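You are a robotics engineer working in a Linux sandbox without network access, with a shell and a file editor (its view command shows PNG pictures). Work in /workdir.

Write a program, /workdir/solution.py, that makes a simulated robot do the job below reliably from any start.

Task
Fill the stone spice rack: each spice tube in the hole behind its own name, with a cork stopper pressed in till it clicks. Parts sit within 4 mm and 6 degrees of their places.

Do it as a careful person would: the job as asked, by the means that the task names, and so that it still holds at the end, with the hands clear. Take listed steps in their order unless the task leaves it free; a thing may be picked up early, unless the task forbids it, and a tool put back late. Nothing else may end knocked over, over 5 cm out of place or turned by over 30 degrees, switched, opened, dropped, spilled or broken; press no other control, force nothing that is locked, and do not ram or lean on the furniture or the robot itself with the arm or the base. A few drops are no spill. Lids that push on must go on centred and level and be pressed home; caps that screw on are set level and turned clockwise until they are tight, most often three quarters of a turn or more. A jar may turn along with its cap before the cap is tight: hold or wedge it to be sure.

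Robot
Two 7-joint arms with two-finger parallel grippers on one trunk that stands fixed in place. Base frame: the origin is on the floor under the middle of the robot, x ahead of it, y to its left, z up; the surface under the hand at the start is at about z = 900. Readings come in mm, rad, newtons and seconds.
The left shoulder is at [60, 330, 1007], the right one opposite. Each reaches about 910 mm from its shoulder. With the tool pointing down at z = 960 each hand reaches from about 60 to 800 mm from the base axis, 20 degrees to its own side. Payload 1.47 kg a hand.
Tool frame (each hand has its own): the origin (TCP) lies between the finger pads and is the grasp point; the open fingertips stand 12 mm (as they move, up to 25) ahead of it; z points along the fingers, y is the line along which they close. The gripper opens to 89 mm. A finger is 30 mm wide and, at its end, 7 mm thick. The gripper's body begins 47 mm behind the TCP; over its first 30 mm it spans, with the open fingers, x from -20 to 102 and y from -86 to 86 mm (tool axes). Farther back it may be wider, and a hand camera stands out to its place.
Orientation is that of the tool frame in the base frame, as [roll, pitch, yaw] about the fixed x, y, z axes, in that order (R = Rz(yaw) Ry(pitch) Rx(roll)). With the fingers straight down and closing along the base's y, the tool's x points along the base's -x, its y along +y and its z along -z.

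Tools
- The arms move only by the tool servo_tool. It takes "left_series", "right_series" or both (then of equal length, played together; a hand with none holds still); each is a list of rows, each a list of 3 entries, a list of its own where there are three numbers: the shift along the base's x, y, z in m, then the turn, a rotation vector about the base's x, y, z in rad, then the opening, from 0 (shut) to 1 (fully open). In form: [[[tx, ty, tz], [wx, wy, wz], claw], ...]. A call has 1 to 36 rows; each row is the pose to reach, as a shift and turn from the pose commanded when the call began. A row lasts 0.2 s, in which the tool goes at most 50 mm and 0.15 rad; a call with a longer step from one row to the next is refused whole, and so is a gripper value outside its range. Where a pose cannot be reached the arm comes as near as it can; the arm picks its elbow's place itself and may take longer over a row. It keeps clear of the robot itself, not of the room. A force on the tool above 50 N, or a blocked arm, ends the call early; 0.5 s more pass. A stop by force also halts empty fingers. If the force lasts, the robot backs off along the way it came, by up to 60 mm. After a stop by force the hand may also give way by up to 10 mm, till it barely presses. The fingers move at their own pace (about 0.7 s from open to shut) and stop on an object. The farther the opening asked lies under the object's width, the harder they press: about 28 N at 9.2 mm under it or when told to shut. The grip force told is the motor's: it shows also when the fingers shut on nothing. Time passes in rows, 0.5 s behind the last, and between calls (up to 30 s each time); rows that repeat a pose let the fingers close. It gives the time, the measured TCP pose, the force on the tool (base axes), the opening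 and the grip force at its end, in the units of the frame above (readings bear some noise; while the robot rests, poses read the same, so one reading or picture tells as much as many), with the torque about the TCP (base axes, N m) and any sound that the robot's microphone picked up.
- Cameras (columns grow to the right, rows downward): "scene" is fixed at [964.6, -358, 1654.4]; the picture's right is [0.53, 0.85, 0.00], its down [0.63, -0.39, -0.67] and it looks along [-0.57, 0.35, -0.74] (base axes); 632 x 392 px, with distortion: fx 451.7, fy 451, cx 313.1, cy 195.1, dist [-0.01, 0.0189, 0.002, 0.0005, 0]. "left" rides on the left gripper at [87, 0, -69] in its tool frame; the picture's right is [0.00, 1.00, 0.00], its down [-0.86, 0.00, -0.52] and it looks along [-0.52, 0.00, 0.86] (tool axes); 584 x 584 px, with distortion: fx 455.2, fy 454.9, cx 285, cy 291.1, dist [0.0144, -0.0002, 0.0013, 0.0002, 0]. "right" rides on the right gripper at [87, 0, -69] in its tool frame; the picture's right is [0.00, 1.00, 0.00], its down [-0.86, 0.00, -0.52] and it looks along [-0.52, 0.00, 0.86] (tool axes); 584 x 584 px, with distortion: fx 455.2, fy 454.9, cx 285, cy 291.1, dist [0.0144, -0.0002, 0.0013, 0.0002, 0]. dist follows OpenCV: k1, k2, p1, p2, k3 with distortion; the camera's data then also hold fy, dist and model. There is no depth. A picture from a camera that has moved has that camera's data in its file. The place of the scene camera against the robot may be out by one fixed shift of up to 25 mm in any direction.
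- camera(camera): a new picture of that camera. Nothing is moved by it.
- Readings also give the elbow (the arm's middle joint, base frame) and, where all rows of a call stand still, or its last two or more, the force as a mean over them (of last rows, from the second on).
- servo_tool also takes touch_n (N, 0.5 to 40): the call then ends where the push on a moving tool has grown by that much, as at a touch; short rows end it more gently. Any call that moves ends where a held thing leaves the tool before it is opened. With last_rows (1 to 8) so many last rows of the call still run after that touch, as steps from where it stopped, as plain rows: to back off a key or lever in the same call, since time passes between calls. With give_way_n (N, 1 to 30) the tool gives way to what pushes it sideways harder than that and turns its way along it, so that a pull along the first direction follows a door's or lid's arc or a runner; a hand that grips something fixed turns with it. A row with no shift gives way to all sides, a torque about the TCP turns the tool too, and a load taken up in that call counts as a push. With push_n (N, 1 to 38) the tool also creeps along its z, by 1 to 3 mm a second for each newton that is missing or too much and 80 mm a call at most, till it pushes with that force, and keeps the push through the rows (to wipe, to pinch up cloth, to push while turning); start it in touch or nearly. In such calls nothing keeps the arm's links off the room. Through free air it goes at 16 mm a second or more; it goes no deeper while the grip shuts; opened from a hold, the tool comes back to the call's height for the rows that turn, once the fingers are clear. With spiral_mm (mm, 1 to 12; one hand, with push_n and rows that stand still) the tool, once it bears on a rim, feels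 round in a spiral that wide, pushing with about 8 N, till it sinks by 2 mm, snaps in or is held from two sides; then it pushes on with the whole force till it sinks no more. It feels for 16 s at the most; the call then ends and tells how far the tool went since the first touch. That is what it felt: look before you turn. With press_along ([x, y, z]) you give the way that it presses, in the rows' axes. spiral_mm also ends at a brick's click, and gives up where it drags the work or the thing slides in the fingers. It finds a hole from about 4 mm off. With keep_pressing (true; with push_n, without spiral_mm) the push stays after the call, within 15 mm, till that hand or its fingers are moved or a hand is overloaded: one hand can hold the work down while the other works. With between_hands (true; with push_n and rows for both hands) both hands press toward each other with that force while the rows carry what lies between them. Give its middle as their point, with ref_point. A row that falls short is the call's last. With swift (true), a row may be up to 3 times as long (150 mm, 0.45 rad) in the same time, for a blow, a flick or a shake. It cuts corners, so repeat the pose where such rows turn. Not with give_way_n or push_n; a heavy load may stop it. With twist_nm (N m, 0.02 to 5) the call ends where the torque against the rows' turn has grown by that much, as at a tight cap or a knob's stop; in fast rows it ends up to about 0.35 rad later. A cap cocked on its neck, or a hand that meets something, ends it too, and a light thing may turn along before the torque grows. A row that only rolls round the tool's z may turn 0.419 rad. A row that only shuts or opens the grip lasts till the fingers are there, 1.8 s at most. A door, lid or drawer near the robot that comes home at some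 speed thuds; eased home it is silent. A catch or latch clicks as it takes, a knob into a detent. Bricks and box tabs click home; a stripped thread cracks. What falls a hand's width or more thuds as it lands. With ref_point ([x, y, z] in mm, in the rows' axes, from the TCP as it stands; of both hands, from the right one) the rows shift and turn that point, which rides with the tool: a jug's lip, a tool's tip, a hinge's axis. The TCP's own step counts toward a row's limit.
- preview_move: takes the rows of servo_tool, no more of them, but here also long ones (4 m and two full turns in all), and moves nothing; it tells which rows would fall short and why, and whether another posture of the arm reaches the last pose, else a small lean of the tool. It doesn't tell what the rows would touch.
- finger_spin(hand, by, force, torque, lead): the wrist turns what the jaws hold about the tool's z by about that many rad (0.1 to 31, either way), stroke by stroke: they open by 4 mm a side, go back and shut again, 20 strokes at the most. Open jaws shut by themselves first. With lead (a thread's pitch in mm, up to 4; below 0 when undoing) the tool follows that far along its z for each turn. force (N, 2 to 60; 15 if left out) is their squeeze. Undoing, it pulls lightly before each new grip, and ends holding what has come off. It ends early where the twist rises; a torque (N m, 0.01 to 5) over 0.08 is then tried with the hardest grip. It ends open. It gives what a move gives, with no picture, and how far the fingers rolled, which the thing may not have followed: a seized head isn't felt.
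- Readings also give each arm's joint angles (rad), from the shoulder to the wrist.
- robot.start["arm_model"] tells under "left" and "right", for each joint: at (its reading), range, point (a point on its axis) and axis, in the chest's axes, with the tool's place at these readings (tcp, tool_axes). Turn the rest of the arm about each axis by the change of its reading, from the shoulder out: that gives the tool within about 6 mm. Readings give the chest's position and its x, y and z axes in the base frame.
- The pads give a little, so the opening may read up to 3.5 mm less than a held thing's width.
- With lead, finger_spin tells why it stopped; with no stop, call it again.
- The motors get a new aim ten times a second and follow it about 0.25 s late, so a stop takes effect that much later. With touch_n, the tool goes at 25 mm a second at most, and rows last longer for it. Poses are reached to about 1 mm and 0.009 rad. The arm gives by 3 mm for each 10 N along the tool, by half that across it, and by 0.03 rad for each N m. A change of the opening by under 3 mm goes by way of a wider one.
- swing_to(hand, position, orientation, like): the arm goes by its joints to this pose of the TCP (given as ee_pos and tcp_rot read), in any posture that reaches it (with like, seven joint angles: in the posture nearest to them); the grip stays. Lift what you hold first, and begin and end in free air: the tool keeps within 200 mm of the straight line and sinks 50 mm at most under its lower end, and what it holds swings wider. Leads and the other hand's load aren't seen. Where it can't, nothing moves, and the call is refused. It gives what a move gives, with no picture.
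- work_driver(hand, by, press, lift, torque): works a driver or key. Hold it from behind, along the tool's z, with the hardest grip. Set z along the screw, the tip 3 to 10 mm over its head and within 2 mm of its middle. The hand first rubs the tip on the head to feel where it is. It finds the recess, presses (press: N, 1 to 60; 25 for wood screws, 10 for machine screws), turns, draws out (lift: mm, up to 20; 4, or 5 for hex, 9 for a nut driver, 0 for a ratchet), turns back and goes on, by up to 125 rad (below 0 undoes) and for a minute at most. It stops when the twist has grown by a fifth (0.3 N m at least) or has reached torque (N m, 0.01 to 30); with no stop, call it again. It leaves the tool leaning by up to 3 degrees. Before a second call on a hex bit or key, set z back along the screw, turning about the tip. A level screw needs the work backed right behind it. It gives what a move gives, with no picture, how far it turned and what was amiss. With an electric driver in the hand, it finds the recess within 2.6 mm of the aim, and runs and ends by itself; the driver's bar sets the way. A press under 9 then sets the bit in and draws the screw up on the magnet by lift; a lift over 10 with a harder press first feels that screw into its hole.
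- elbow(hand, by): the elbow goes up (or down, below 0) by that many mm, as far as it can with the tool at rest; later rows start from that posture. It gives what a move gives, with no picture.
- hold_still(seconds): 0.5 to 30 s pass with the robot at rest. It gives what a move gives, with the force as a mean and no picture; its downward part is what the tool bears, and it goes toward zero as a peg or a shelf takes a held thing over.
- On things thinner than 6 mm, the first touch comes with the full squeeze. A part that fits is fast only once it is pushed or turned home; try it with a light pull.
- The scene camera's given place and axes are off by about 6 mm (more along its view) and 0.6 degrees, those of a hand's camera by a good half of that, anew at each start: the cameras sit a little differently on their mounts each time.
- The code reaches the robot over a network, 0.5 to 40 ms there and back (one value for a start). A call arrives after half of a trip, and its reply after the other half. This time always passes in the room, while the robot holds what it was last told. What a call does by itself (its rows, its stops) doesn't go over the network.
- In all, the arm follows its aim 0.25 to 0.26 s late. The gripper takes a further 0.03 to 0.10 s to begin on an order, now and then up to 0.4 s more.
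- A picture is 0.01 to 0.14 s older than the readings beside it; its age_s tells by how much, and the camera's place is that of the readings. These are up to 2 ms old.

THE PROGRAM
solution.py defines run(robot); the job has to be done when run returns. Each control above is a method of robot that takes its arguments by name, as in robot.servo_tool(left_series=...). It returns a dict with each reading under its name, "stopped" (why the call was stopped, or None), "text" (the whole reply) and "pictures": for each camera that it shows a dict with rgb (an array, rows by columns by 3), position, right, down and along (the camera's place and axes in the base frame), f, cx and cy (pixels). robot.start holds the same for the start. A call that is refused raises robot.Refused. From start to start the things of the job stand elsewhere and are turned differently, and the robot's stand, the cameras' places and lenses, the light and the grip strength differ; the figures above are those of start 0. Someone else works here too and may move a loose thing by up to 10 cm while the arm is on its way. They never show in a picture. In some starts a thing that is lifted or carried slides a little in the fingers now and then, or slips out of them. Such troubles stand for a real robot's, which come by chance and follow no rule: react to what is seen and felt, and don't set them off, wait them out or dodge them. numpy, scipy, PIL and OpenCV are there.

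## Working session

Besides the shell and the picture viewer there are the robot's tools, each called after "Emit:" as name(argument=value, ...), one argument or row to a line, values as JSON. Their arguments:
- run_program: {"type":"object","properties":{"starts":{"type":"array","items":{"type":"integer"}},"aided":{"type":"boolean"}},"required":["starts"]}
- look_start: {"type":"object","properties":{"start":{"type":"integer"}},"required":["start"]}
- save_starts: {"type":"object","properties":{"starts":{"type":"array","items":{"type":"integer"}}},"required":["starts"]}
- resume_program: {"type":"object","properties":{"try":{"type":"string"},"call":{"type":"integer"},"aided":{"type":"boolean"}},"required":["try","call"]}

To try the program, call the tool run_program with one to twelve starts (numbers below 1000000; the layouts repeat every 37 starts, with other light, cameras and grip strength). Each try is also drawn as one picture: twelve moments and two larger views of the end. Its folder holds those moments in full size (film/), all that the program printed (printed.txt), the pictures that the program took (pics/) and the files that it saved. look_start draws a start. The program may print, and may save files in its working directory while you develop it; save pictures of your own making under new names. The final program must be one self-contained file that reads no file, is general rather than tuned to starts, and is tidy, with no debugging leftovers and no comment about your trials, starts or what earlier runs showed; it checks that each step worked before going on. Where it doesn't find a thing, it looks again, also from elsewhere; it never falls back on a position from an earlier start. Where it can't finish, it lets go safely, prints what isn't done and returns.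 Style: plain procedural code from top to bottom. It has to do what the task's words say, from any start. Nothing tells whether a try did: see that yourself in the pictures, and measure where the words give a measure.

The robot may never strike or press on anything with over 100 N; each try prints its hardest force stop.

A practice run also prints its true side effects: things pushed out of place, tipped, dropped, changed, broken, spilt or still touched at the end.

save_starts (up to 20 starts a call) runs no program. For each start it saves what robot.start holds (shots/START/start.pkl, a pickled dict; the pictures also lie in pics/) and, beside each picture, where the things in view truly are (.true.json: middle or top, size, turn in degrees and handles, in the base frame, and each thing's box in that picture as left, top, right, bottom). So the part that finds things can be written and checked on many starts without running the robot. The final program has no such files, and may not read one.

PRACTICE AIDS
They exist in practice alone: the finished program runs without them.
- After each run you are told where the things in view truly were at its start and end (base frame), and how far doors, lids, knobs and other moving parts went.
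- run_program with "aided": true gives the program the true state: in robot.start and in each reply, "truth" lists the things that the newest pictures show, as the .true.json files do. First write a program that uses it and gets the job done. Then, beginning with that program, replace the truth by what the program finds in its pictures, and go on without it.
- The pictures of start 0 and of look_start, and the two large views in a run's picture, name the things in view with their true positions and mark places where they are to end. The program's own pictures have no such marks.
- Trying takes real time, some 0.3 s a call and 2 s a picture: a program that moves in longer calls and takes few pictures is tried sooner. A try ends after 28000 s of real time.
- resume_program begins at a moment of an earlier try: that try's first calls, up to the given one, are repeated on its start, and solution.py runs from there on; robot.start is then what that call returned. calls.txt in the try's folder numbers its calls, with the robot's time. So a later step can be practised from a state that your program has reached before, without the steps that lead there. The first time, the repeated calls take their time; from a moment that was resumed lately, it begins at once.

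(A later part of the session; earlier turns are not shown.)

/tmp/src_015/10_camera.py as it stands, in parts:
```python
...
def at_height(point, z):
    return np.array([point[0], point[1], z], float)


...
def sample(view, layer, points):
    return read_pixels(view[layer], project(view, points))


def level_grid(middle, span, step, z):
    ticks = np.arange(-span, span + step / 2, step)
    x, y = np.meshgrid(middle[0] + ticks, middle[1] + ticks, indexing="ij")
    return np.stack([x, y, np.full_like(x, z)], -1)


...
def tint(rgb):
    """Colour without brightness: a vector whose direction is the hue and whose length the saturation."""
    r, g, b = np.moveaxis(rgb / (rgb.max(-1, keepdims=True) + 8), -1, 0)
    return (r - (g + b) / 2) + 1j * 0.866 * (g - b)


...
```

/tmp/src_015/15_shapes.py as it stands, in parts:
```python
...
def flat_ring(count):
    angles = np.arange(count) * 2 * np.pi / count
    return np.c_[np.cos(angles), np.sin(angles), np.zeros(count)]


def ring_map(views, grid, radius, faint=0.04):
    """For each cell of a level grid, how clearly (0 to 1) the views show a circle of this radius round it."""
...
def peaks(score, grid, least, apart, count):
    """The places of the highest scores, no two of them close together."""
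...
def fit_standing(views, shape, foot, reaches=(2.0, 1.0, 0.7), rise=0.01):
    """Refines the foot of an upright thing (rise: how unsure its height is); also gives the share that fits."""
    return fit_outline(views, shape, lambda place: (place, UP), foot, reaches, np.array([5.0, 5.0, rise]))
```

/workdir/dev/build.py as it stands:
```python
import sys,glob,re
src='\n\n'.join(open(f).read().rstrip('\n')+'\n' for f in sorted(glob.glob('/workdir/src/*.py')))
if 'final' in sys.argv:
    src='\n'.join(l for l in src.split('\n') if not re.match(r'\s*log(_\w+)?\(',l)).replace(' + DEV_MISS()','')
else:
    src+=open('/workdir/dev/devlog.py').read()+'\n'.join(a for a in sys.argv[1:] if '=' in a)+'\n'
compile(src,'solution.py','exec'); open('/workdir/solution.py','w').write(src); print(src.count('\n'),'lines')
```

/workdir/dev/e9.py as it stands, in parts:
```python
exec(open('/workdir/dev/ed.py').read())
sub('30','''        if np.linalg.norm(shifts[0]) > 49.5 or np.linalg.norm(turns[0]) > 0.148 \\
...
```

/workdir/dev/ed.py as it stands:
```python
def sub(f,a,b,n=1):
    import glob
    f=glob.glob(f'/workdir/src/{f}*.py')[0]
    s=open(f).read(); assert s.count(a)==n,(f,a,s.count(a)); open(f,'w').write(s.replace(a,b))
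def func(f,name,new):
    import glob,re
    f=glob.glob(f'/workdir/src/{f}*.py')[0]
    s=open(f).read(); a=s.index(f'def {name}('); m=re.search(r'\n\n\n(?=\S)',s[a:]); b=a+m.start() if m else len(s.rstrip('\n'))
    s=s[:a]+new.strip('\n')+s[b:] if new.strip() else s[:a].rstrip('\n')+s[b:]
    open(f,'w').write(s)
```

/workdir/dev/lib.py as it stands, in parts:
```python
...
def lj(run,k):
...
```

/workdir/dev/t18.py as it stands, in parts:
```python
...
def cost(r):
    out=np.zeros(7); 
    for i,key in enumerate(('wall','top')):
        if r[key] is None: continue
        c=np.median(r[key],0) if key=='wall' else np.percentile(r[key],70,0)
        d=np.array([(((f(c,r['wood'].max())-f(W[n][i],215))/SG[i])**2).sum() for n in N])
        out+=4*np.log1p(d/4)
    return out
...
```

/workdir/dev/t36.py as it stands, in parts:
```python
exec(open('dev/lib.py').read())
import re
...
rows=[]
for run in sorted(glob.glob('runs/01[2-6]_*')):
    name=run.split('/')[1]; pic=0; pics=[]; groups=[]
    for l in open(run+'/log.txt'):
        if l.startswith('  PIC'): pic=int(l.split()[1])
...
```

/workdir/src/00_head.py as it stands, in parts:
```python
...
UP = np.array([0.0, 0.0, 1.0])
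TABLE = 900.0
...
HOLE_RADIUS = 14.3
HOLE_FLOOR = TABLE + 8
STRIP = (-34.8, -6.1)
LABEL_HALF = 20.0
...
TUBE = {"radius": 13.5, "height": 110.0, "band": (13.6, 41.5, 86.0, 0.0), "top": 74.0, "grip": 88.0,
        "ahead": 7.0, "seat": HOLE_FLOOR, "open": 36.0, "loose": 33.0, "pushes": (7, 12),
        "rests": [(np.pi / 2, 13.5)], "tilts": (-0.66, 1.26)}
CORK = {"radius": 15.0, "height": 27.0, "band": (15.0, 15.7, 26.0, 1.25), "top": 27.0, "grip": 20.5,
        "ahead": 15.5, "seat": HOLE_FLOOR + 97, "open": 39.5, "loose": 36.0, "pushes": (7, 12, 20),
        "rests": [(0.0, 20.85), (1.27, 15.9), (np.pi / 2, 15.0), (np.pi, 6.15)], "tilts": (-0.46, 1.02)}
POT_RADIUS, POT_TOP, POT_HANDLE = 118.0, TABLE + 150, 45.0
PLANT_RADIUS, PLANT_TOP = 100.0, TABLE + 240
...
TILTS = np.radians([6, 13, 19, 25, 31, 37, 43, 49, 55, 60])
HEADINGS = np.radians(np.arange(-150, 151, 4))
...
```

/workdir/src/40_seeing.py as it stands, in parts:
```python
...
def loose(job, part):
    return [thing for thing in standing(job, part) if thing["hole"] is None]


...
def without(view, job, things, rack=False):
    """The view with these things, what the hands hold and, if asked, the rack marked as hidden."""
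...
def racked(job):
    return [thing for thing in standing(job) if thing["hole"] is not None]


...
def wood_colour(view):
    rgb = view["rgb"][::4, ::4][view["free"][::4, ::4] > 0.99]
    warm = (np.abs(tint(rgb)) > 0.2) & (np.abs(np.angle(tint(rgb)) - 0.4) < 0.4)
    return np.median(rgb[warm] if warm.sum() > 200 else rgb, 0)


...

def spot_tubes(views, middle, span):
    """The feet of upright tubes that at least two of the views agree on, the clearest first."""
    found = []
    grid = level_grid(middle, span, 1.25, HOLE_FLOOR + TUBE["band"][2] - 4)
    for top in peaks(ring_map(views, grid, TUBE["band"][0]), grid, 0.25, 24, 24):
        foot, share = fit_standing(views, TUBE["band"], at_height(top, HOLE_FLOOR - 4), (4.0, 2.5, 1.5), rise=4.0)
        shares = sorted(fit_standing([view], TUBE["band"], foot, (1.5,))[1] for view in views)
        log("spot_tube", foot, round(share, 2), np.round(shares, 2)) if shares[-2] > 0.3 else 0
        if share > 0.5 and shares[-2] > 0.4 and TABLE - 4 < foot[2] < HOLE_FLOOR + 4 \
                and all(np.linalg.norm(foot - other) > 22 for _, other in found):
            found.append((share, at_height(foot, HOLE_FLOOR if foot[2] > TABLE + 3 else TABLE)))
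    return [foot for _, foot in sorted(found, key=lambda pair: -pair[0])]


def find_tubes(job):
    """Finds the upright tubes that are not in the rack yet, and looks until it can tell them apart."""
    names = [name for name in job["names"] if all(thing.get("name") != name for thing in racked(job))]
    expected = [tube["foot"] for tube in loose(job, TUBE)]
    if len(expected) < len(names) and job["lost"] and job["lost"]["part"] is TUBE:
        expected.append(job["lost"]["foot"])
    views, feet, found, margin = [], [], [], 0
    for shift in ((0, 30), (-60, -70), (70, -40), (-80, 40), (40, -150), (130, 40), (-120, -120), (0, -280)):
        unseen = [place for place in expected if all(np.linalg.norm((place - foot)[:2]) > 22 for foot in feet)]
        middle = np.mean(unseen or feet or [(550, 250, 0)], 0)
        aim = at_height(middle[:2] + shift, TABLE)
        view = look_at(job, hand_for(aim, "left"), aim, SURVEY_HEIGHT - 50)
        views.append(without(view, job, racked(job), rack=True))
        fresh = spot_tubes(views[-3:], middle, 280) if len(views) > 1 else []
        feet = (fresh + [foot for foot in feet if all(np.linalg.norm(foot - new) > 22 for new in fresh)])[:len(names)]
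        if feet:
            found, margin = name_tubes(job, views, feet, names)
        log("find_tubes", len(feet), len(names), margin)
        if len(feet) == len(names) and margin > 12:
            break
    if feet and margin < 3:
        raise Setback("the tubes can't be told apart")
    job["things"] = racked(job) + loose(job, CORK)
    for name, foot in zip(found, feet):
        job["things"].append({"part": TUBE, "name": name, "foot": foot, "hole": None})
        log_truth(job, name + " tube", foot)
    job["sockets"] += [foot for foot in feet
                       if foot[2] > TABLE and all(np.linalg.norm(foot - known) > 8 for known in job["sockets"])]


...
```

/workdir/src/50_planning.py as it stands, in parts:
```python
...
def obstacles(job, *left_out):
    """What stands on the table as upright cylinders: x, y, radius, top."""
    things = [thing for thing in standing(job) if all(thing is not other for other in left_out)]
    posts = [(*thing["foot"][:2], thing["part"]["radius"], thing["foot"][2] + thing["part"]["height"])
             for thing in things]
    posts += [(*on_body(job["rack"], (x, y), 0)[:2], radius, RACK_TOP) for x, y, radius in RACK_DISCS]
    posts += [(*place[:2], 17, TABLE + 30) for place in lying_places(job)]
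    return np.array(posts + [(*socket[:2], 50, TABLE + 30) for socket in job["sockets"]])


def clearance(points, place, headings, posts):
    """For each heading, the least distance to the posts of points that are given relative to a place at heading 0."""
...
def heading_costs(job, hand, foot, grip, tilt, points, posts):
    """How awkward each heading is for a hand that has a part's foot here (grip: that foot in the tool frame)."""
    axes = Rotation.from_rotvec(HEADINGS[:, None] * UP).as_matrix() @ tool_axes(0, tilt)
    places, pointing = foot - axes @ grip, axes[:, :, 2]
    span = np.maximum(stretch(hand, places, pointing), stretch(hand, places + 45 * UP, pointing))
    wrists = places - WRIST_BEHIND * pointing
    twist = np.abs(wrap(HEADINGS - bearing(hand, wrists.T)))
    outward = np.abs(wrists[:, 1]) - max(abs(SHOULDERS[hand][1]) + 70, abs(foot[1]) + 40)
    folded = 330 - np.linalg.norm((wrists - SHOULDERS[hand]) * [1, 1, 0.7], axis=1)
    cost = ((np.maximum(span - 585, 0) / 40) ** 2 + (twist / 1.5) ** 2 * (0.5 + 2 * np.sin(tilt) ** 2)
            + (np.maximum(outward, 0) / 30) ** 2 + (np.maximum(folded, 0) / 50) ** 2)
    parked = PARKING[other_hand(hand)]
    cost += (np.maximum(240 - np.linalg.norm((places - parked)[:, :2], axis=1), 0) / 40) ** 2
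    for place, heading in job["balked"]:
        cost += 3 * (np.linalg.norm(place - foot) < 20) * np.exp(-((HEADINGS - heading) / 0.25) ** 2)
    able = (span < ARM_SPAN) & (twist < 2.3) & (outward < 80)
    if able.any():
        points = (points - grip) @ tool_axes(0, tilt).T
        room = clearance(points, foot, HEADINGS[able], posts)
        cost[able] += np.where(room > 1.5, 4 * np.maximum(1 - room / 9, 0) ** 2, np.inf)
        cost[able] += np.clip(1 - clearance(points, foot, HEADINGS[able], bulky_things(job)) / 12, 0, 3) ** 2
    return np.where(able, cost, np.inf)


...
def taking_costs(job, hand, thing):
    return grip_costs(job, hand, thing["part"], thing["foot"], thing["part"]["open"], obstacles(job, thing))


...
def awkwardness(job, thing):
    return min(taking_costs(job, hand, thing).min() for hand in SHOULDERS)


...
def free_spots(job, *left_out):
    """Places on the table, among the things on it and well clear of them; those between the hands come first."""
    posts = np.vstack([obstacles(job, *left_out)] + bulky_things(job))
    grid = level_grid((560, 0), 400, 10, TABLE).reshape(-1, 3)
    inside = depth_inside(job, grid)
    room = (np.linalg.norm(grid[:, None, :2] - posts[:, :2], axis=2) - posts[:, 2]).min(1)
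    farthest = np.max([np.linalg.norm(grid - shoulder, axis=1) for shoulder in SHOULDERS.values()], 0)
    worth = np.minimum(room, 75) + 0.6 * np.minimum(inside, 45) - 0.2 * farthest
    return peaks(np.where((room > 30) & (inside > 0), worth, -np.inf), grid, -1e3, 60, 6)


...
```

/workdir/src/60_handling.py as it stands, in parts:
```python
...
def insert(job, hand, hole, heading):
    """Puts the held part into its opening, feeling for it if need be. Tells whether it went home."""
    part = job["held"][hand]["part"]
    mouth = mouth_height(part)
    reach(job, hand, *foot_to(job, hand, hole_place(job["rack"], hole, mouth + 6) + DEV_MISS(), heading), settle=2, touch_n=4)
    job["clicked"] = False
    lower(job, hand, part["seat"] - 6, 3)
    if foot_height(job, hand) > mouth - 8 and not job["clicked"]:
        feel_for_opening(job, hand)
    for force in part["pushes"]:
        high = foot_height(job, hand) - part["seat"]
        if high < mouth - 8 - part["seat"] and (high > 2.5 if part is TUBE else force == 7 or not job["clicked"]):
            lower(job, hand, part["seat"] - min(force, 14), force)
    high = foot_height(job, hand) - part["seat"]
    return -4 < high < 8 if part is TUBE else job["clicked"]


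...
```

```bash
cd /workdir; cp src/40_seeing.py /tmp/40_old.py; python - <<'E'
exec(open('dev/ed.py').read())
func('40','spot_tubes','''
def floor_under(views, foot):
    """The height at which the tube here stands: in the pale carrier, or on the table."""
    ring, pale, in_view = at_height(foot, CARRIER_TOP) + 19 * flat_ring(36), 0, 0
    for view in views:
        rgb, free, wood = sample(view, "rgb", ring), sample(view, "free", ring), wood_colour(view)
        pale += free @ ((np.abs(tint(rgb)) < 0.5 * np.abs(tint(wood))) & (rgb.min(1) > 1.1 * wood[2]))
        in_view += free.sum()
    return HOLE_FLOOR if pale > 0.22 * in_view else TABLE


def spot_tubes(views, middle, span):
    """The feet of upright tubes that at least two of the views agree on, the clearest first."""
    found = []
    grid = level_grid(middle, span, 1.25, HOLE_FLOOR + TUBE["band"][2] - 4)
    for top in peaks(ring_map(views, grid, TUBE["band"][0]), grid, 0.25, 24, 24):
        foot, _ = fit_standing(views, TUBE["band"], at_height(top, HOLE_FLOOR - 4), (4.0, 2.5), rise=4.0)
        foot, share = fit_standing(views, TUBE["band"], at_height(foot, floor_under(views, foot)), (3.0, 2.0, 1.5))
        shares = sorted(fit_standing([view], TUBE["band"], foot, (1.5,))[1] for view in views)
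        log("spot_tube", foot, round(share, 2), np.round(shares, 2)) if shares[-2] > 0.3 else 0
        if share > 0.5 and shares[-2] > 0.4 and all(np.linalg.norm(foot - other) > 22 for _, other in found):
            found.append((share, foot.round(1)))
    return [foot for _, foot in sorted(found, key=lambda pair: -pair[0])]
''')
sub('00','HOLE_FLOOR = TABLE + 8\n','HOLE_FLOOR = TABLE + 8\n')
sub('00','POT_RADIUS, POT_TOP, POT_HANDLE =','CARRIER_TOP = TABLE + 30\nPOT_RADIUS, POT_TOP, POT_HANDLE =')
sub('50','50, TABLE + 30) for socket','50, CARRIER_TOP) for socket')
sub('40','if foot[2] > TABLE and all(','if foot[2] > TABLE + 4 and all(')
E
cat > dev/t37.py <<'E'
exec(open('dev/lib.py').read())
import sys
if sys.argv[1]=='old':
    s=open('/tmp/40_old.py').read(); a=s.index('def spot_tubes'); exec(s[a:s.index('def find_tubes')])
SH=[]
def log(*a):
    if a[0]=='spot_tube': SH.append(a[1:])
miss=[];false=[];errs=[];good=[];bad=[]
for run in sorted(glob.glob('runs/01[2-6]_*')):
    name=run.split('/')[1]; pic=0; pics=[]; groups=[]
    for l in open(run+'/log.txt'):
        if l.startswith('  PIC'): pic=int(l.split()[1])
        if l.startswith('find_tubes'):
            if pics and pic!=pics[-1]+1: groups.append(pics); pics=[]
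            pics.append(pic)
    groups.append(pics)
    for g in groups:
        if len(g)<2: continue
        V=[lj(name,k) for k in g[:2]]; T={}
        for job,_,_ in V:
            for t in job['truth']:
                if t['name'].endswith(' tube') and t['tilt']<4 and t['name'][:-5] not in [t.get('name') for t in racked(job)]: T[t['name']]=np.array(t['centre'])-55*UP
        if not T: continue
        views=[without(v,job,racked(job),rack=True) for job,_,v in V]; SH.clear()
        feet=spot_tubes(views,np.mean(list(T.values()),0),280)
        for f,sh,shs in SH: (good if min(np.linalg.norm((f-t)[:2]) for t in T.values())<5 else bad).append((sh,shs[-2]))
        for n,t in T.items():
            d=min((f-t for f in feet),key=np.linalg.norm,default=np.full(3,99))
            (errs if np.linalg.norm(d[:2])<6 else miss).append((*d,))
        false+=[(name,g[0],f) for f in feet if min(np.linalg.norm((f-t)[:2]) for t in T.values())>6]
errs=np.array(errs); print(sys.argv[1],len(errs),'missed',len(miss),'false',len(false),'wrong z',(np.abs(errs[:,2])>4).sum(),np.percentile(np.linalg.norm(errs[:,:2],axis=1),[50,95,100]))
print(false[:8]); print(np.percentile(good,[0,2,10,50],axis=0).T,np.percentile(bad,[50,90,98,100],axis=0).T)
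E
(python dev/t37.py old & python dev/t37.py new; wait)
```

```text
old 256 missed 53 false 0 wrong z 6 [0.58 1.22 1.69]
[]
[[0.35 0.48 0.58 0.73]
 [0.31 0.38 0.54 0.7 ]] [[0.39 0.49 0.62 0.78]
 [0.35 0.48 0.61 0.67]]
new 264 missed 45 false 0 wrong z 0 [0.61 1.12 1.28]
[]
[[0.27 0.51 0.58 0.72]
 [0.38 0.49 0.57 0.7 ]] [[0.32 0.42 0.47 0.48]
 [0.34 0.45 0.5  0.53]]
```

```bash
cd /workdir; python - <<'E'
exec(open('dev/ed.py').read())
func('40','bulky_things','''
def bulky_things(job, margin):
    """The pots and plants as upright cylinders: x, y, radius with this margin, top."""
    return ([(*pot[:2], POT_RADIUS + margin, POT_TOP) for pot in job["pots"]]
            + [(*plant[:2], PLANT_RADIUS + margin, PLANT_TOP) for plant in job["plants"]])
''')
sub('50','''        cost[able] += np.clip(1 - clearance(points, foot, HEADINGS[able], bulky_things(job)) / 12, 0, 3) ** 2
''','''        for margin, softness in ((5, 4), (POT_HANDLE, 25)):
            room = clearance(points, foot, HEADINGS[able], bulky_things(job, margin))
            cost[able] += (np.clip(12 - room, 0, 6 * softness) / softness) ** 2
''')
sub('50','+ bulky_things(job))','+ bulky_things(job, POT_HANDLE))')
sub('60','return -4 < high < 8 if part is TUBE else job["clicked"]','return -9 < high < 8 if part is TUBE else job["clicked"]')
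E
python - <<'E'
exec(open('/workdir/dev/lib.py').read())
job,hand,view=lj('016_start202',103); job['balked']=[]
c=loose(job,CORK)[0]; print(c['foot'],job['pots'])
C=taking_costs(job,'right',c); np.set_printoptions(precision=0)
for i in (0,2,4,6): print(round(np.degrees(TILTS[i])), np.minimum(C[i][12:60:2],99))
print(np.degrees(HEADINGS[12:60:2]))
for run in ('016_start194','016_start195','016_start210','016_start209','012_start35','016_start201','012_start33'):
    k=len(glob.glob(f'/workdir/runs/{run}/j*.pkl'))//3
    job,hand,view=lj(run,k); job.setdefault('plants',[]); np.set_printoptions(precision=1)
    print(run,[(round(awkwardness(job,c),1),int(min(np.linalg.norm(c['foot']-p) for p in job['pots'] or [0]))) for c in loose(job,CORK)])
E
grep -h "^lower" runs/016*/log.txt | awk '$2<915{print int($2)}' | sort -n | uniq -c | tr '\n' ' '
```

```text
[ 692.22 -287.53  900.  ] [array([ 717.5, -455. ,  900. ])]
6 [43. 43. 43. 43. 42. 42. 42. 42. 42. 42. 43. 44. 45. 46. 46. 46. 46. 46. 45. 44. 43. 42. 42. 41.]
19 [42. 41. 41. 40. 41. 40. 40. 40. 40. 40. 28. 43. 44. 45. 46. 46. 47. 48. 47. 47. 46. 46. 45. 44.]
31 [99. 34. 34. 33. 33. 33. 33. 33. 33. 32. 19. 30. 43. 45. 46. 46. 48. 49. 49. 49. 49. 49. 49. 50.]
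43 [99. 99. 99. 99. 99. 99. 99. 99.  7.  7.  6. 15. 36. 44. 45. 46. 48. 50. 51. 53. 56. 59. 60. 61.]
[-102.  -94.  -86.  -78.  -70.  -62.  -54.  -46.  -38.  -30.  -22.  -14.   -6.    2.   10.   18.   26.   34.   42.   50.   58.   66.   74.   82.]
016_start194 [(np.float64(0.4), 194), (np.float64(0.0), 248), (np.float64(0.0), 279), (np.float64(0.1), 238), (np.float64(0.0), 364), (np.float64(0.0), 329), (np.float64(0.0), 387)]
016_start195 [(np.float64(0.0), 388), (np.float64(0.0), 318), (np.float64(0.0), 365), (np.float64(0.0), 313), (np.float64(0.8), 185), (np.float64(0.0), 466), (np.float64(0.0), 346)]
016_start210 [(np.float64(0.0), 279), (np.float64(0.0), 315), (np.float64(0.1), 199), (np.float64(0.0), 233), (np.float64(0.0), 363), (np.float64(0.0), 296), (np.float64(0.0), 422)]
016_start209 [(np.float64(0.0), 297), (np.float64(0.0), 348), (np.float64(0.0), 233), (np.float64(2.1), 173), (np.float64(0.0), 382), (np.float64(0.0), 364), (np.float64(0.0), 223)]
      3 892       2 899       6 900       3 901      20 907      44 908       5 909       2 911       2 914 Traceback (most recent call last):
  File "<stdin>", line 10, in <module>
  File "/workdir/src/50_planning.py", line 128, in awkwardness
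    return min(taking_costs(job, hand, thing).min() for hand in SHOULDERS)
  File "/workdir/src/50_planning.py", line 128, in <genexpr>
    return min(taking_costs(job, hand, thing).min() for hand in SHOULDERS)
               ~~~~~~~~~~~~^^^^^^^^^^^^^^^^^^
  File "/workdir/src/50_planning.py", line 83, in taking_costs
    return grip_costs(job, hand, thing["part"], thing["foot"], thing["part"]["open"], obstacles(job, thing))
                                                                                      ~~~~~~~~~^^^^^^^^^^^^
  File "/workdir/src/50_planning.py", line 22, in obstacles
    posts += [(*place[:2], 17, TABLE + 30) for place in lying_places(job)]
                                                        ~~~~~~~~~~~~^^^^^
  File "/workdir/src/40_seeing.py", line 38, in lying_places
    return [place for places in job["lying"].values() for place in places]
                                ~~~^^^^^^^^^
KeyError: 'lying'
```

```bash
cd /workdir; python dev/build.py; cp -r src /tmp/src_017
```

```text
1910 lines
```

Emit:
run_program(
  starts=[198,205,211,213,214,215,219,220,221,222,226,239],
  aided=true,
)

```text
start 198: the program ran to its end; ended at 882 s after 679 calls; force stops 0; side effects: none; picture: runs/017_start198/film.png
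truly, at the start (base frame, mm): stone spice rack middle [616.0, -17.0, 919.0], turned -23.0 degrees; cinnamon tube middle [515.0, 242.0, 963.0], turned -89.0 degrees; cloves tube middle [576.0, 245.0, 963.0], turned -64.0 degrees; star anise tube middle [494.0, 285.0, 963.0], turned -39.0 degrees; cardamom tube middle [533.0, 331.0, 963.0], turned -89.0 degrees; orange peel tube middle [537.0, 199.0, 963.0], turned -64.0 degrees; allspice tube middle [555.0, 288.0, 963.0], turned -39.0 degrees; ginger tube middle [597.0, 202.0, 963.0], turned -89.0 degrees; cork stopper middle [537.0, -157.0, 913.0], turned -77.0 degrees; cork stopper middle [608.0, -254.0, 913.0], turned -113.0 degrees; cork stopper middle [526.0, -442.0, 913.0], turned 109.0 degrees; cork stopper middle [515.0, -294.0, 913.0], turned 172.0 degrees; cork stopper middle [581.0, -410.0, 913.0], turned -120.0 degrees; cork stopper middle [749.0, -218.0, 913.0], turned -139.0 degrees; cork stopper middle [694.0, -363.0, 913.0], turned -84.0 degrees; tube carrier middle [540.0, 254.0, 915.0], turned -64.0 degrees
truly, at the end (base frame, mm): stone spice rack middle [616.0, -17.0, 919.0], turned -23.0 degrees; cinnamon tube middle [503.0, 47.0, 963.0], turned -109.0 degrees; cloves tube middle [541.0, 29.0, 963.0], turned -84.0 degrees; star anise tube middle [582.0, 12.0, 963.0], turned -25.0 degrees; cardamom tube middle [622.0, -4.0, 963.0], turned -145.0 degrees; orange peel tube middle [661.0, -20.0, 963.0], turned -180.0 degrees; allspice tube middle [700.0, -39.0, 963.0], turned 26.0 degrees; ginger tube middle [741.0, -54.0, 963.0], turned -152.0 degrees; cork stopper middle [741.0, -54.0, 1019.0], turned -62.0 degrees; cork stopper middle [700.0, -39.0, 1019.0], turned -97.0 degrees; cork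 stopper middle [541.0, 29.0, 1019.0], turned -153.0 degrees; cork stopper middle [582.0, 12.0, 1019.0], turned 161.0 degrees; cork stopper middle [622.0, -4.0, 1019.0], turned 77.0 degrees; cork stopper middle [661.0, -20.0, 1019.0], turned -174.0 degrees; cork stopper middle [503.0, 47.0, 1019.0], turned -84.0 degrees; tube carrier middle [541.0, 255.0, 915.0], turned -64.0 degrees
Setback: a part slipped out of the fingers
Setback: the left hand was held up on its way
The rack is filled and corked.

start 205: the program ran to its end; ended at 726 s after 558 calls; force stops 0; side effects: none; picture: runs/017_start205/film.png
truly, at the start (base frame, mm): stone spice rack middle [609.0, 59.0, 919.0], turned -50.0 degrees; cinnamon tube middle [642.0, 342.0, 963.0], turned -119.0 degrees; cloves tube middle [696.0, 314.0, 963.0], turned -94.0 degrees; star anise tube middle [645.0, 390.0, 963.0], turned -69.0 degrees; cardamom tube middle [703.0, 410.0, 963.0], turned -119.0 degrees; orange peel tube middle [638.0, 294.0, 963.0], turned -94.0 degrees; allspice tube middle [699.0, 362.0, 963.0], turned -69.0 degrees; ginger tube middle [692.0, 266.0, 963.0], turned -119.0 degrees; cork stopper middle [492.0, -120.0, 913.0], turned -76.0 degrees; cork stopper middle [477.0, -211.0, 913.0], turned -161.0 degrees; cork stopper middle [532.0, -258.0, 913.0], turned -63.0 degrees; cork stopper middle [592.0, -164.0, 913.0], turned -69.0 degrees; cork stopper middle [718.0, -165.0, 913.0], turned -121.0 degrees; cork stopper middle [645.0, -149.0, 913.0], turned -80.0 degrees; cork stopper middle [676.0, -246.0, 913.0], turned -74.0 degrees
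truly, at the end (base frame, mm): stone spice rack middle [609.0, 59.0, 919.0], turned -50.0 degrees; cinnamon tube middle [537.0, 167.0, 963.0], turned -160.0 degrees; cloves tube middle [564.0, 135.0, 963.0], turned -130.0 degrees; star anise tube middle [592.0, 102.0, 963.0], turned 174.0 degrees; cardamom tube middle [619.0, 69.0, 963.0], turned -163.0 degrees; orange peel tube middle [647.0, 34.0, 963.0], turned 170.0 degrees; allspice tube middle [674.0, 2.0, 963.0], turned -166.0 degrees; ginger tube middle [703.0, -31.0, 963.0], turned 137.0 degrees; cork stopper middle [674.0, 2.0, 1019.0], turned -85.0 degrees; cork stopper middle [703.0, -31.0, 1019.0], turned -136.0 degrees; cork stopper middle [592.0, 102.0, 1019.0], turned -31.0 degrees; cork stopper middle [647.0, 34.0, 1019.0], turned -71.0 degrees; cork stopper middle [619.0, 69.0, 1019.0], turned -116.0 degrees; cork stopper middle [537.0, 167.0, 1019.0], turned -59.0 degrees; cork stopper middle [564.0, 135.0, 1019.0], turned -78.0 degrees; tube carrier middle [670.0, 340.0, 915.0], turned -94.0 degrees
Setback: a part is no longer where it was
The rack is filled and corked.

start 211: the program ran to its end; ended at 681 s after 545 calls; force stops 0; side effects: none; picture: runs/017_start211/film.png
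truly, at the start (base frame, mm): stone spice rack middle [523.0, 116.0, 919.0], turned 158.0 degrees; cinnamon tube middle [558.0, 370.0, 963.0], turned -128.0 degrees; cloves tube middle [607.0, 333.0, 963.0], turned -103.0 degrees; star anise tube middle [569.0, 416.0, 963.0], turned -78.0 degrees; cardamom tube middle [629.0, 427.0, 963.0], turned -128.0 degrees; orange peel tube middle [547.0, 323.0, 963.0], turned -103.0 degrees; allspice tube middle [618.0, 380.0, 963.0], turned -78.0 degrees; ginger tube middle [596.0, 287.0, 963.0], turned -128.0 degrees; cork stopper middle [511.0, -44.0, 913.0], turned -102.0 degrees; cork stopper middle [365.0, -106.0, 913.0], turned 92.0 degrees; cork stopper middle [363.0, -183.0, 913.0], turned -86.0 degrees; cork stopper middle [477.0, -147.0, 913.0], turned 21.0 degrees; cork stopper middle [610.0, -139.0, 913.0], turned -124.0 degrees; cork stopper middle [578.0, -44.0, 913.0], turned -114.0 degrees; cork stopper middle [514.0, -209.0, 913.0], turned 142.0 degrees
truly, at the end (base frame, mm): stone spice rack middle [523.0, 116.0, 919.0], turned 158.0 degrees; star anise tube middle [557.0, 86.0, 963.0], turned -119.0 degrees; cardamom tube middle [517.0, 103.0, 963.0], turned 139.0 degrees; orange peel tube middle [477.0, 119.0, 963.0], turned -123.0 degrees; allspice tube middle [437.0, 136.0, 963.0], turned -102.0 degrees; ginger tube middle [398.0, 150.0, 963.0], turned -137.0 degrees; cork stopper middle [437.0, 136.0, 1019.0], turned -90.0 degrees; cork stopper middle [477.0, 119.0, 1019.0], turned -107.0 degrees; cork stopper middle [398.0, 150.0, 1019.0], turned -106.0 degrees; cork stopper middle [637.0, 54.0, 1019.0], turned 165.0 degrees; tube carrier middle [585.0, 363.0, 915.0], turned -104.0 degrees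; steel stock pot middle [670.0, -403.0, 976.0], turned 0.0 degrees; last board on the long bench middle [450.0, -745.0, 904.0], turned -90.0 degrees; pot of basil middle [851.0, 295.0, 1025.0], turned -90.0 degrees
The rack is filled and corked.

start 213: the program ran to its end; ended at 671 s after 528 calls; force stops 0; side effects: none; picture: runs/017_start213/film.png
truly, at the start (base frame, mm): stone spice rack middle [616.0, 22.0, 919.0], turned 25.0 degrees; cinnamon tube middle [667.0, 333.0, 963.0], turned -131.0 degrees; cloves tube middle [715.0, 295.0, 963.0], turned -106.0 degrees; star anise tube middle [680.0, 380.0, 963.0], turned -81.0 degrees; cardamom tube middle [740.0, 388.0, 963.0], turned -131.0 degrees; orange peel tube middle [654.0, 287.0, 963.0], turned -106.0 degrees; allspice tube middle [727.0, 341.0, 963.0], turned -81.0 degrees; ginger tube middle [702.0, 249.0, 963.0], turned -131.0 degrees; cork stopper middle [608.0, -163.0, 913.0], turned 22.0 degrees; cork stopper middle [527.0, -164.0, 913.0], turned -86.0 degrees; cork stopper middle [480.0, -347.0, 913.0], turned 98.0 degrees; cork stopper middle [697.0, -184.0, 913.0], turned -123.0 degrees; cork stopper middle [514.0, -269.0, 913.0], turned -96.0 degrees; cork stopper middle [580.0, -226.0, 913.0], turned 81.0 degrees; cork stopper middle [601.0, -348.0, 913.0], turned -106.0 degrees
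truly, at the end (base frame, mm): stone spice rack middle [616.0, 22.0, 919.0], turned 25.0 degrees; cinnamon tube middle [492.0, -19.0, 963.0], turned -170.0 degrees; cloves tube middle [531.0, -1.0, 963.0], turned -81.0 degrees; star anise tube middle [570.0, 18.0, 963.0], turned -144.0 degrees; cardamom tube middle [610.0, 35.0, 963.0], turned -114.0 degrees; orange peel tube middle [649.0, 52.0, 963.0], turned -145.0 degrees; allspice tube middle [687.0, 71.0, 963.0], turned -120.0 degrees; ginger tube middle [727.0, 90.0, 963.0], turned 142.0 degrees; cork stopper middle [727.0, 90.0, 1019.0], turned 65.0 degrees; cork stopper middle [687.0, 71.0, 1019.0], turned -34.0 degrees; cork stopper middle [531.0, -1.0, 1019.0], turned 134.0 degrees; cork stopper middle [610.0, 35.0, 1019.0], turned -104.0 degrees; cork stopper middle [570.0, 18.0, 1019.0], turned -68.0 degrees; cork stopper middle [649.0, 52.0, 1019.0], turned 132.0 degrees; cork stopper middle [492.0, -19.0, 1019.0], turned -88.0 degrees; tube carrier middle [694.0, 326.0, 915.0], turned -105.0 degrees
The rack is filled and corked.

start 214: the program ran to its end; ended at 846 s after 634 calls; force stops 0; side effects: none; picture: runs/017_start214/film.png
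truly, at the start (base frame, mm): stone spice rack middle [658.0, -38.0, 919.0], turned -179.0 degrees; cinnamon tube middle [480.0, 240.0, 963.0], turned -123.0 degrees; cloves tube middle [532.0, 208.0, 963.0], turned -98.0 degrees; star anise tube middle [487.0, 288.0, 963.0], turned -73.0 degrees; cardamom tube middle [546.0, 303.0, 963.0], turned -123.0 degrees; orange peel tube middle [473.0, 193.0, 963.0], turned -98.0 degrees; allspice tube middle [539.0, 256.0, 963.0], turned -73.0 degrees; ginger tube middle [525.0, 161.0, 963.0], turned -123.0 degrees; cork stopper middle [556.0, -189.0, 913.0], turned -77.0 degrees; cork stopper middle [485.0, -240.0, 913.0], turned -101.0 degrees; cork stopper middle [493.0, -371.0, 913.0], turned -82.0 degrees; cork stopper middle [532.0, -317.0, 913.0], turned -84.0 degrees; cork stopper middle [545.0, -390.0, 913.0], turned -96.0 degrees; cork stopper middle [563.0, -260.0, 913.0], turned 88.0 degrees; cork stopper middle [624.0, -374.0, 913.0], turned 162.0 degrees; tube carrier middle [508.0, 236.0, 915.0], turned -98.0 degrees
truly, at the end (base frame, mm): stone spice rack middle [658.0, -38.0, 919.0], turned -179.0 degrees; cinnamon tube middle [786.0, -51.0, 963.0], turned 163.0 degrees; cloves tube middle [743.0, -50.0, 963.0], turned -15.0 degrees; star anise tube middle [700.0, -51.0, 963.0], turned -78.0 degrees; cardamom tube middle [658.0, -51.0, 963.0], turned -54.0 degrees; orange peel tube middle [616.0, -54.0, 963.0], turned -98.0 degrees; allspice tube middle [572.0, -52.0, 963.0], turned -73.0 degrees; ginger tube middle [529.0, -53.0, 963.0], turned -116.0 degrees; cork stopper middle [786.0, -51.0, 1019.0], turned -72.0 degrees; cork stopper middle [572.0, -52.0, 1019.0], turned -97.0 degrees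; cork stopper middle [700.0, -51.0, 1019.0], turned -59.0 degrees; cork stopper middle [743.0, -50.0, 1019.0], turned -64.0 degrees; cork stopper middle [658.0, -51.0, 1019.0], turned -72.0 degrees; cork stopper middle [616.0, -54.0, 1019.0], turned 97.0 degrees; cork stopper middle [529.0, -53.0, 1019.0], turned -177.0 degrees; tube carrier middle [507.0, 236.0, 915.0], turned -99.0 degrees
Setback: a part slipped out of the fingers
The rack is filled and corked.

start 215: the program ran to its end; ended at 649 s after 500 calls; force stops 0; side effects: none; picture: runs/017_start215/film.png
truly, at the start (base frame, mm): stone spice rack middle [595.0, -158.0, 919.0], turned 178.0 degrees; cinnamon tube middle [527.0, 239.0, 963.0], turned -81.0 degrees; cloves tube middle [586.0, 250.0, 963.0], turned -56.0 degrees; star anise tube middle [500.0, 279.0, 963.0], turned -31.0 degrees; cardamom tube middle [533.0, 330.0, 963.0], turned -81.0 degrees; orange peel tube middle [554.0, 199.0, 963.0], turned -56.0 degrees; allspice tube middle [560.0, 290.0, 963.0], turned -31.0 degrees; ginger tube middle [613.0, 211.0, 963.0], turned -81.0 degrees; cork stopper middle [415.0, -275.0, 913.0], turned -79.0 degrees; cork stopper middle [455.0, -330.0, 913.0], turned -76.0 degrees; cork stopper middle [434.0, -429.0, 913.0], turned -91.0 degrees; cork stopper middle [480.0, -248.0, 913.0], turned 15.0 degrees; cork stopper middle [535.0, -302.0, 913.0], turned -88.0 degrees; cork stopper middle [694.0, -250.0, 913.0], turned -111.0 degrees; cork stopper middle [608.0, -299.0, 913.0], turned -76.0 degrees; tube carrier middle [550.0, 255.0, 915.0], turned -56.0 degrees
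truly, at the end (base frame, mm): stone spice rack middle [595.0, -158.0, 919.0], turned 178.0 degrees; cinnamon tube middle [723.0, -176.0, 963.0], turned -153.0 degrees; cloves tube middle [680.0, -175.0, 963.0], turned -16.0 degrees; star anise tube middle [637.0, -174.0, 963.0], turned -35.0 degrees; cardamom tube middle [594.0, -172.0, 963.0], turned -65.0 degrees; orange peel tube middle [551.0, -171.0, 963.0], turned -60.0 degrees; allspice tube middle [509.0, -168.0, 963.0], turned -38.0 degrees; ginger tube middle [466.0, -168.0, 963.0], turned -80.0 degrees; cork stopper middle [466.0, -168.0, 1019.0], turned -109.0 degrees; cork stopper middle [594.0, -172.0, 1019.0], turned -68.0 degrees; cork stopper middle [551.0, -171.0, 1019.0], turned -60.0 degrees; cork stopper middle [637.0, -174.0, 1019.0], turned 11.0 degrees; cork stopper middle [680.0, -175.0, 1019.0], turned -80.0 degrees; cork stopper middle [509.0, -168.0, 1019.0], turned -129.0 degrees; cork stopper middle [723.0, -176.0, 1019.0], turned -65.0 degrees; tube carrier middle [550.0, 254.0, 915.0], turned -56.0 degrees
The rack is filled and corked.

start 219: the program ran to its end; ended at 789 s after 636 calls; force stops 0; side effects: none; picture: runs/017_start219/film.png
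truly, at the start (base frame, mm): stone spice rack middle [557.0, -78.0, 919.0], turned -103.0 degrees; cinnamon tube middle [524.0, 215.0, 963.0], turned -84.0 degrees; cloves tube middle [584.0, 223.0, 963.0], turned -59.0 degrees; star anise tube middle [499.0, 256.0, 963.0], turned -34.0 degrees; cardamom tube middle [535.0, 306.0, 963.0], turned -84.0 degrees; orange peel tube middle [549.0, 174.0, 963.0], turned -59.0 degrees; allspice tube middle [559.0, 264.0, 963.0], turned -34.0 degrees; ginger tube middle [609.0, 182.0, 963.0], turned -84.0 degrees; cork stopper middle [418.0, -176.0, 913.0], turned -101.0 degrees; cork stopper middle [462.0, -295.0, 913.0], turned -136.0 degrees; cork stopper middle [486.0, -454.0, 913.0], turned 148.0 degrees; cork stopper middle [553.0, -272.0, 913.0], turned -98.0 degrees; cork stopper middle [654.0, -396.0, 913.0], turned -86.0 degrees; cork stopper middle [730.0, -193.0, 913.0], turned -85.0 degrees; cork stopper middle [663.0, -285.0, 913.0], turned -51.0 degrees; tube carrier middle [548.0, 229.0, 915.0], turned -59.0 degrees
truly, at the end (base frame, mm): stone spice rack middle [558.0, -78.0, 919.0], turned -102.0 degrees; cinnamon tube middle [598.0, 46.0, 963.0], turned -96.0 degrees; cloves tube middle [591.0, 2.0, 963.0], turned -151.0 degrees; star anise tube middle [582.0, -40.0, 963.0], turned -94.0 degrees; cardamom tube middle [571.0, -82.0, 963.0], turned 164.0 degrees; orange peel tube middle [563.0, -124.0, 963.0], turned 130.0 degrees; allspice tube middle [553.0, -165.0, 963.0], turned -1.0 degrees; ginger tube middle [544.0, -208.0, 963.0], turned -109.0 degrees; cork stopper middle [598.0, 46.0, 1019.0], turned -110.0 degrees; cork stopper middle [571.0, -82.0, 1019.0], turned -80.0 degrees;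 cork stopper middle [582.0, -40.0, 1019.0], turned -128.0 degrees; cork stopper middle [553.0, -165.0, 1019.0], turned -101.0 degrees; cork stopper middle [544.0, -208.0, 1019.0], turned -6.0 degrees; cork stopper middle [563.0, -124.0, 1019.0], turned -20.0 degrees; cork stopper middle [591.0, 2.0, 1019.0], turned 1.0 degrees; tube carrier middle [547.0, 230.0, 915.0], turned -59.0 degrees
Setback: the hand can't get to the hole with this grip
The rack is filled and corked.

start 220: the program ran to its end; ended at 820 s after 639 calls; force stops 0; side effects: none; picture: runs/017_start220/film.png
truly, at the start (base frame, mm): stone spice rack middle [710.0, -82.0, 919.0], turned -86.0 degrees; cinnamon tube middle [555.0, 183.0, 963.0], turned -119.0 degrees; cloves tube middle [610.0, 156.0, 963.0], turned -94.0 degrees; star anise tube middle [558.0, 231.0, 963.0], turned -69.0 degrees; cardamom tube middle [615.0, 251.0, 963.0], turned -119.0 degrees; orange peel tube middle [552.0, 135.0, 963.0], turned -94.0 degrees; allspice tube middle [612.0, 204.0, 963.0], turned -69.0 degrees; ginger tube middle [607.0, 108.0, 963.0], turned -119.0 degrees; cork stopper middle [518.0, -172.0, 913.0], turned -79.0 degrees; cork stopper middle [522.0, -349.0, 913.0], turned -150.0 degrees; cork stopper middle [571.0, -473.0, 913.0], turned 35.0 degrees; cork stopper middle [582.0, -246.0, 913.0], turned -81.0 degrees; cork stopper middle [610.0, -328.0, 913.0], turned -83.0 degrees; cork stopper middle [738.0, -274.0, 913.0], turned -92.0 degrees; cork stopper middle [798.0, -373.0, 913.0], turned -110.0 degrees
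truly, at the end (base frame, mm): stone spice rack middle [709.0, -81.0, 919.0], turned -85.0 degrees; cinnamon tube middle [713.0, 49.0, 963.0], turned -175.0 degrees; cloves tube middle [715.0, 5.0, 963.0], turned -148.0 degrees; star anise tube middle [718.0, -37.0, 963.0], turned -73.0 degrees; cardamom tube middle [724.0, -81.0, 963.0], turned 150.0 degrees; orange peel tube middle [727.0, -123.0, 963.0], turned -169.0 degrees; allspice tube middle [731.0, -166.0, 963.0], turned -68.0 degrees; ginger tube middle [734.0, -210.0, 963.0], turned 173.0 degrees; cork stopper middle [713.0, 49.0, 1019.0], turned -91.0 degrees; cork stopper middle [727.0, -123.0, 1019.0], turned -78.0 degrees; cork stopper middle [718.0, -37.0, 1019.0], turned 120.0 degrees; cork stopper middle [715.0, 5.0, 1019.0], turned -21.0 degrees; cork stopper middle [724.0, -81.0, 1019.0], turned -14.0 degrees; cork stopper middle [734.0, -210.0, 1019.0], turned -68.0 degrees; cork stopper middle [731.0, -166.0, 1019.0], turned -9.0 degrees; tube carrier middle [583.0, 182.0, 915.0], turned -94.0 degrees
Setback: the left hand was held up on its way
The rack is filled and corked.

start 221: the program ran to its end; ended at 689 s after 530 calls; force stops 0; side effects: none; picture: runs/017_start221/film.png
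truly, at the start (base frame, mm): stone spice rack middle [667.0, 14.0, 919.0], turned 179.0 degrees; cinnamon tube middle [528.0, 255.0, 963.0], turned -119.0 degrees; cloves tube middle [582.0, 226.0, 963.0], turned -94.0 degrees; star anise tube middle [532.0, 302.0, 963.0], turned -69.0 degrees; cardamom tube middle [589.0, 322.0, 963.0], turned -119.0 degrees; orange peel tube middle [525.0, 207.0, 963.0], turned -94.0 degrees; allspice tube middle [586.0, 274.0, 963.0], turned -69.0 degrees; ginger tube middle [579.0, 179.0, 963.0], turned -119.0 degrees; cork stopper middle [545.0, -209.0, 913.0], turned -52.0 degrees; cork stopper middle [468.0, -156.0, 913.0], turned -165.0 degrees; cork stopper middle [444.0, -251.0, 913.0], turned -120.0 degrees; cork stopper middle [635.0, -170.0, 913.0], turned -108.0 degrees; cork stopper middle [529.0, -325.0, 913.0], turned -85.0 degrees; cork stopper middle [649.0, -259.0, 913.0], turned -88.0 degrees; cork stopper middle [659.0, -326.0, 913.0], turned -107.0 degrees; tube carrier middle [556.0, 252.0, 915.0], turned -94.0 degrees
truly, at the end (base frame, mm): stone spice rack middle [667.0, 14.0, 919.0], turned 179.0 degrees; cinnamon tube middle [795.0, -4.0, 963.0], turned -127.0 degrees; cloves tube middle [753.0, -1.0, 963.0], turned -14.0 degrees; star anise tube middle [710.0, 0.0, 963.0], turned -80.0 degrees; cardamom tube middle [666.0, 0.0, 963.0], turned -68.0 degrees; orange peel tube middle [624.0, 2.0, 963.0], turned -90.0 degrees; allspice tube middle [581.0, 3.0, 963.0], turned -73.0 degrees; ginger tube middle [537.0, 5.0, 963.0], turned -117.0 degrees; cork stopper middle [710.0, 0.0, 1019.0], turned -21.0 degrees; cork stopper middle [795.0, -4.0, 1019.0], turned -129.0 degrees; cork stopper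 middle [666.0, 0.0, 1019.0], turned -75.0 degrees; cork stopper middle [753.0, -1.0, 1019.0], turned -80.0 degrees; cork stopper middle [581.0, 3.0, 1019.0], turned -68.0 degrees; cork stopper middle [624.0, 2.0, 1019.0], turned -65.0 degrees; cork stopper middle [537.0, 5.0, 1019.0], turned -80.0 degrees; tube carrier middle [556.0, 252.0, 915.0], turned -94.0 degrees
The rack is filled and corked.

start 222: the program ran to its end; ended at 722 s after 602 calls; force stops 0; side effects: none; picture: runs/017_start222/film.png
truly, at the start (base frame, mm): stone spice rack middle [518.0, 7.0, 919.0], turned -162.0 degrees; cinnamon tube middle [491.0, 252.0, 963.0], turned -114.0 degrees; cloves tube middle [547.0, 229.0, 963.0], turned -89.0 degrees; star anise tube middle [490.0, 300.0, 963.0], turned -64.0 degrees; cardamom tube middle [546.0, 325.0, 963.0], turned -114.0 degrees; orange peel tube middle [491.0, 204.0, 963.0], turned -89.0 degrees; allspice tube middle [546.0, 277.0, 963.0], turned -64.0 degrees; ginger tube middle [548.0, 181.0, 963.0], turned -114.0 degrees; cork stopper middle [391.0, -133.0, 913.0], turned -53.0 degrees; cork stopper middle [377.0, -273.0, 913.0], turned -99.0 degrees; cork stopper middle [483.0, -412.0, 913.0], turned -56.0 degrees; cork stopper middle [487.0, -254.0, 913.0], turned -78.0 degrees; cork stopper middle [374.0, -327.0, 913.0], turned -109.0 degrees; cork stopper middle [572.0, -199.0, 913.0], turned -69.0 degrees; cork stopper middle [614.0, -276.0, 913.0], turned -114.0 degrees; tube carrier middle [519.0, 253.0, 915.0], turned -89.0 degrees
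truly, at the end (base frame, mm): stone spice rack middle [518.0, 7.0, 919.0], turned -162.0 degrees; cinnamon tube middle [644.0, 33.0, 963.0], turned -83.0 degrees; cloves tube middle [604.0, 21.0, 963.0], turned 7.0 degrees; star anise tube middle [562.0, 7.0, 963.0], turned -52.0 degrees; cardamom tube middle [521.0, -6.0, 963.0], turned -50.0 degrees; orange peel tube middle [480.0, -20.0, 963.0], turned -61.0 degrees; allspice tube middle [440.0, -34.0, 963.0], turned -40.0 degrees; ginger tube middle [398.0, -46.0, 963.0], turned -149.0 degrees; cork stopper middle [480.0, -20.0, 1019.0], turned -2.0 degrees; cork stopper middle [604.0, 21.0, 1019.0], turned -38.0 degrees; cork stopper middle [440.0, -34.0, 1019.0], turned 3.0 degrees; cork stopper middle [562.0, 7.0, 1019.0], turned -54.0 degrees; cork stopper middle [398.0, -46.0, 1019.0], turned -5.0 degrees; cork stopper middle [644.0, 33.0, 1019.0], turned -21.0 degrees; cork stopper middle [521.0, -6.0, 1019.0], turned -73.0 degrees; tube carrier middle [519.0, 253.0, 915.0], turned -89.0 degrees
Setback: the fingers did not close on the part
The rack is filled and corked.

start 226: the program ran to its end; ended at 626 s after 529 calls; force stops 0; side effects: none; picture: runs/017_start226/film.png
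truly, at the start (base frame, mm): stone spice rack middle [546.0, -72.0, 919.0], turned 18.0 degrees; cinnamon tube middle [414.0, 125.0, 963.0], turned -113.0 degrees; cloves tube middle [471.0, 102.0, 963.0], turned -88.0 degrees; star anise tube middle [413.0, 173.0, 963.0], turned -63.0 degrees; cardamom tube middle [468.0, 198.0, 963.0], turned -113.0 degrees; orange peel tube middle [416.0, 77.0, 963.0], turned -88.0 degrees; allspice tube middle [470.0, 150.0, 963.0], turned -63.0 degrees; ginger tube middle [473.0, 55.0, 963.0], turned -113.0 degrees; cork stopper middle [415.0, -336.0, 913.0], turned -36.0 degrees; cork stopper middle [490.0, -293.0, 913.0], turned -63.0 degrees; cork stopper middle [463.0, -499.0, 913.0], turned -65.0 degrees; cork stopper middle [408.0, -283.0, 913.0], turned -92.0 degrees; cork stopper middle [373.0, -430.0, 913.0], turned -64.0 degrees; cork stopper middle [574.0, -333.0, 913.0], turned -115.0 degrees; cork stopper middle [453.0, -401.0, 913.0], turned -111.0 degrees; tube carrier middle [442.0, 126.0, 915.0], turned -88.0 degrees
truly, at the end (base frame, mm): stone spice rack middle [546.0, -72.0, 919.0], turned 18.0 degrees; cinnamon tube middle [419.0, -100.0, 963.0], turned -133.0 degrees; cloves tube middle [460.0, -85.0, 963.0], turned -40.0 degrees; star anise tube middle [502.0, -73.0, 963.0], turned 0.0 degrees; cardamom tube middle [541.0, -59.0, 963.0], turned -105.0 degrees; orange peel tube middle [582.0, -45.0, 963.0], turned -124.0 degrees; allspice tube middle [624.0, -32.0, 963.0], turned -111.0 degrees; ginger tube middle [664.0, -19.0, 963.0], turned -177.0 degrees; cork stopper middle [502.0, -73.0, 1019.0], turned 44.0 degrees; cork stopper middle [664.0, -19.0, 1019.0], turned -44.0 degrees; cork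 stopper middle [582.0, -45.0, 1019.0], turned -5.0 degrees; cork stopper middle [460.0, -85.0, 1019.0], turned -114.0 degrees; cork stopper middle [419.0, -100.0, 1019.0], turned 47.0 degrees; cork stopper middle [624.0, -32.0, 1019.0], turned -87.0 degrees; cork stopper middle [541.0, -59.0, 1019.0], turned -71.0 degrees; steel stock pot middle [670.0, -603.0, 976.0], turned 0.0 degrees
The rack is filled and corked.

start 239: the program ran to its end; ended at 777 s after 605 calls; force stops 0; side effects: none; picture: runs/017_start239/film.png
truly, at the start (base frame, mm): stone spice rack middle [560.0, 32.0, 919.0], turned -70.0 degrees; cinnamon tube middle [440.0, 361.0, 963.0], turned -122.0 degrees; cloves tube middle [492.0, 331.0, 963.0], turned -97.0 degrees; star anise tube middle [446.0, 409.0, 963.0], turned -72.0 degrees; cardamom tube middle [504.0, 426.0, 963.0], turned -122.0 degrees; orange peel tube middle [434.0, 314.0, 963.0], turned -97.0 degrees; allspice tube middle [498.0, 378.0, 963.0], turned -72.0 degrees; ginger tube middle [486.0, 283.0, 963.0], turned -122.0 degrees; cork stopper middle [423.0, -81.0, 913.0], turned -65.0 degrees; cork stopper middle [440.0, -203.0, 913.0], turned -92.0 degrees; cork stopper middle [426.0, -268.0, 913.0], turned -107.0 degrees; cork stopper middle [546.0, -222.0, 913.0], turned -93.0 degrees; cork stopper middle [677.0, -166.0, 913.0], turned 127.0 degrees; cork stopper middle [492.0, -185.0, 913.0], turned -174.0 degrees; cork stopper middle [692.0, -288.0, 913.0], turned -118.0 degrees; tube carrier middle [468.0, 358.0, 915.0], turned -97.0 degrees
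truly, at the end (base frame, mm): stone spice rack middle [560.0, 32.0, 919.0], turned -70.0 degrees; cinnamon tube middle [587.0, -3.0, 963.0], turned -94.0 degrees; cloves tube middle [542.0, 118.0, 963.0], turned -149.0 degrees; star anise tube middle [557.0, 78.0, 963.0], turned -136.0 degrees; cardamom tube middle [572.0, 36.0, 963.0], turned 174.0 degrees; orange peel tube middle [529.0, 158.0, 963.0], turned -149.0 degrees; allspice tube middle [601.0, -43.0, 963.0], turned 120.0 degrees; ginger tube middle [617.0, -83.0, 963.0], turned 118.0 degrees; cork stopper middle [542.0, 118.0, 1019.0], turned -81.0 degrees; cork stopper middle [557.0, 78.0, 1019.0], turned -127.0 degrees; cork stopper middle [587.0, -3.0, 1019.0], turned -111.0 degrees; cork stopper middle [529.0, 158.0, 1019.0], turned -89.0 degrees; cork stopper middle [601.0, -43.0, 1019.0], turned -77.0 degrees; cork stopper middle [572.0, 36.0, 1019.0], turned 175.0 degrees; cork stopper middle [617.0, -83.0, 1019.0], turned 10.0 degrees; tube carrier middle [467.0, 358.0, 915.0], turned -97.0 degrees
Setback: a part is no longer where it was
The rack is filled and corked.
```

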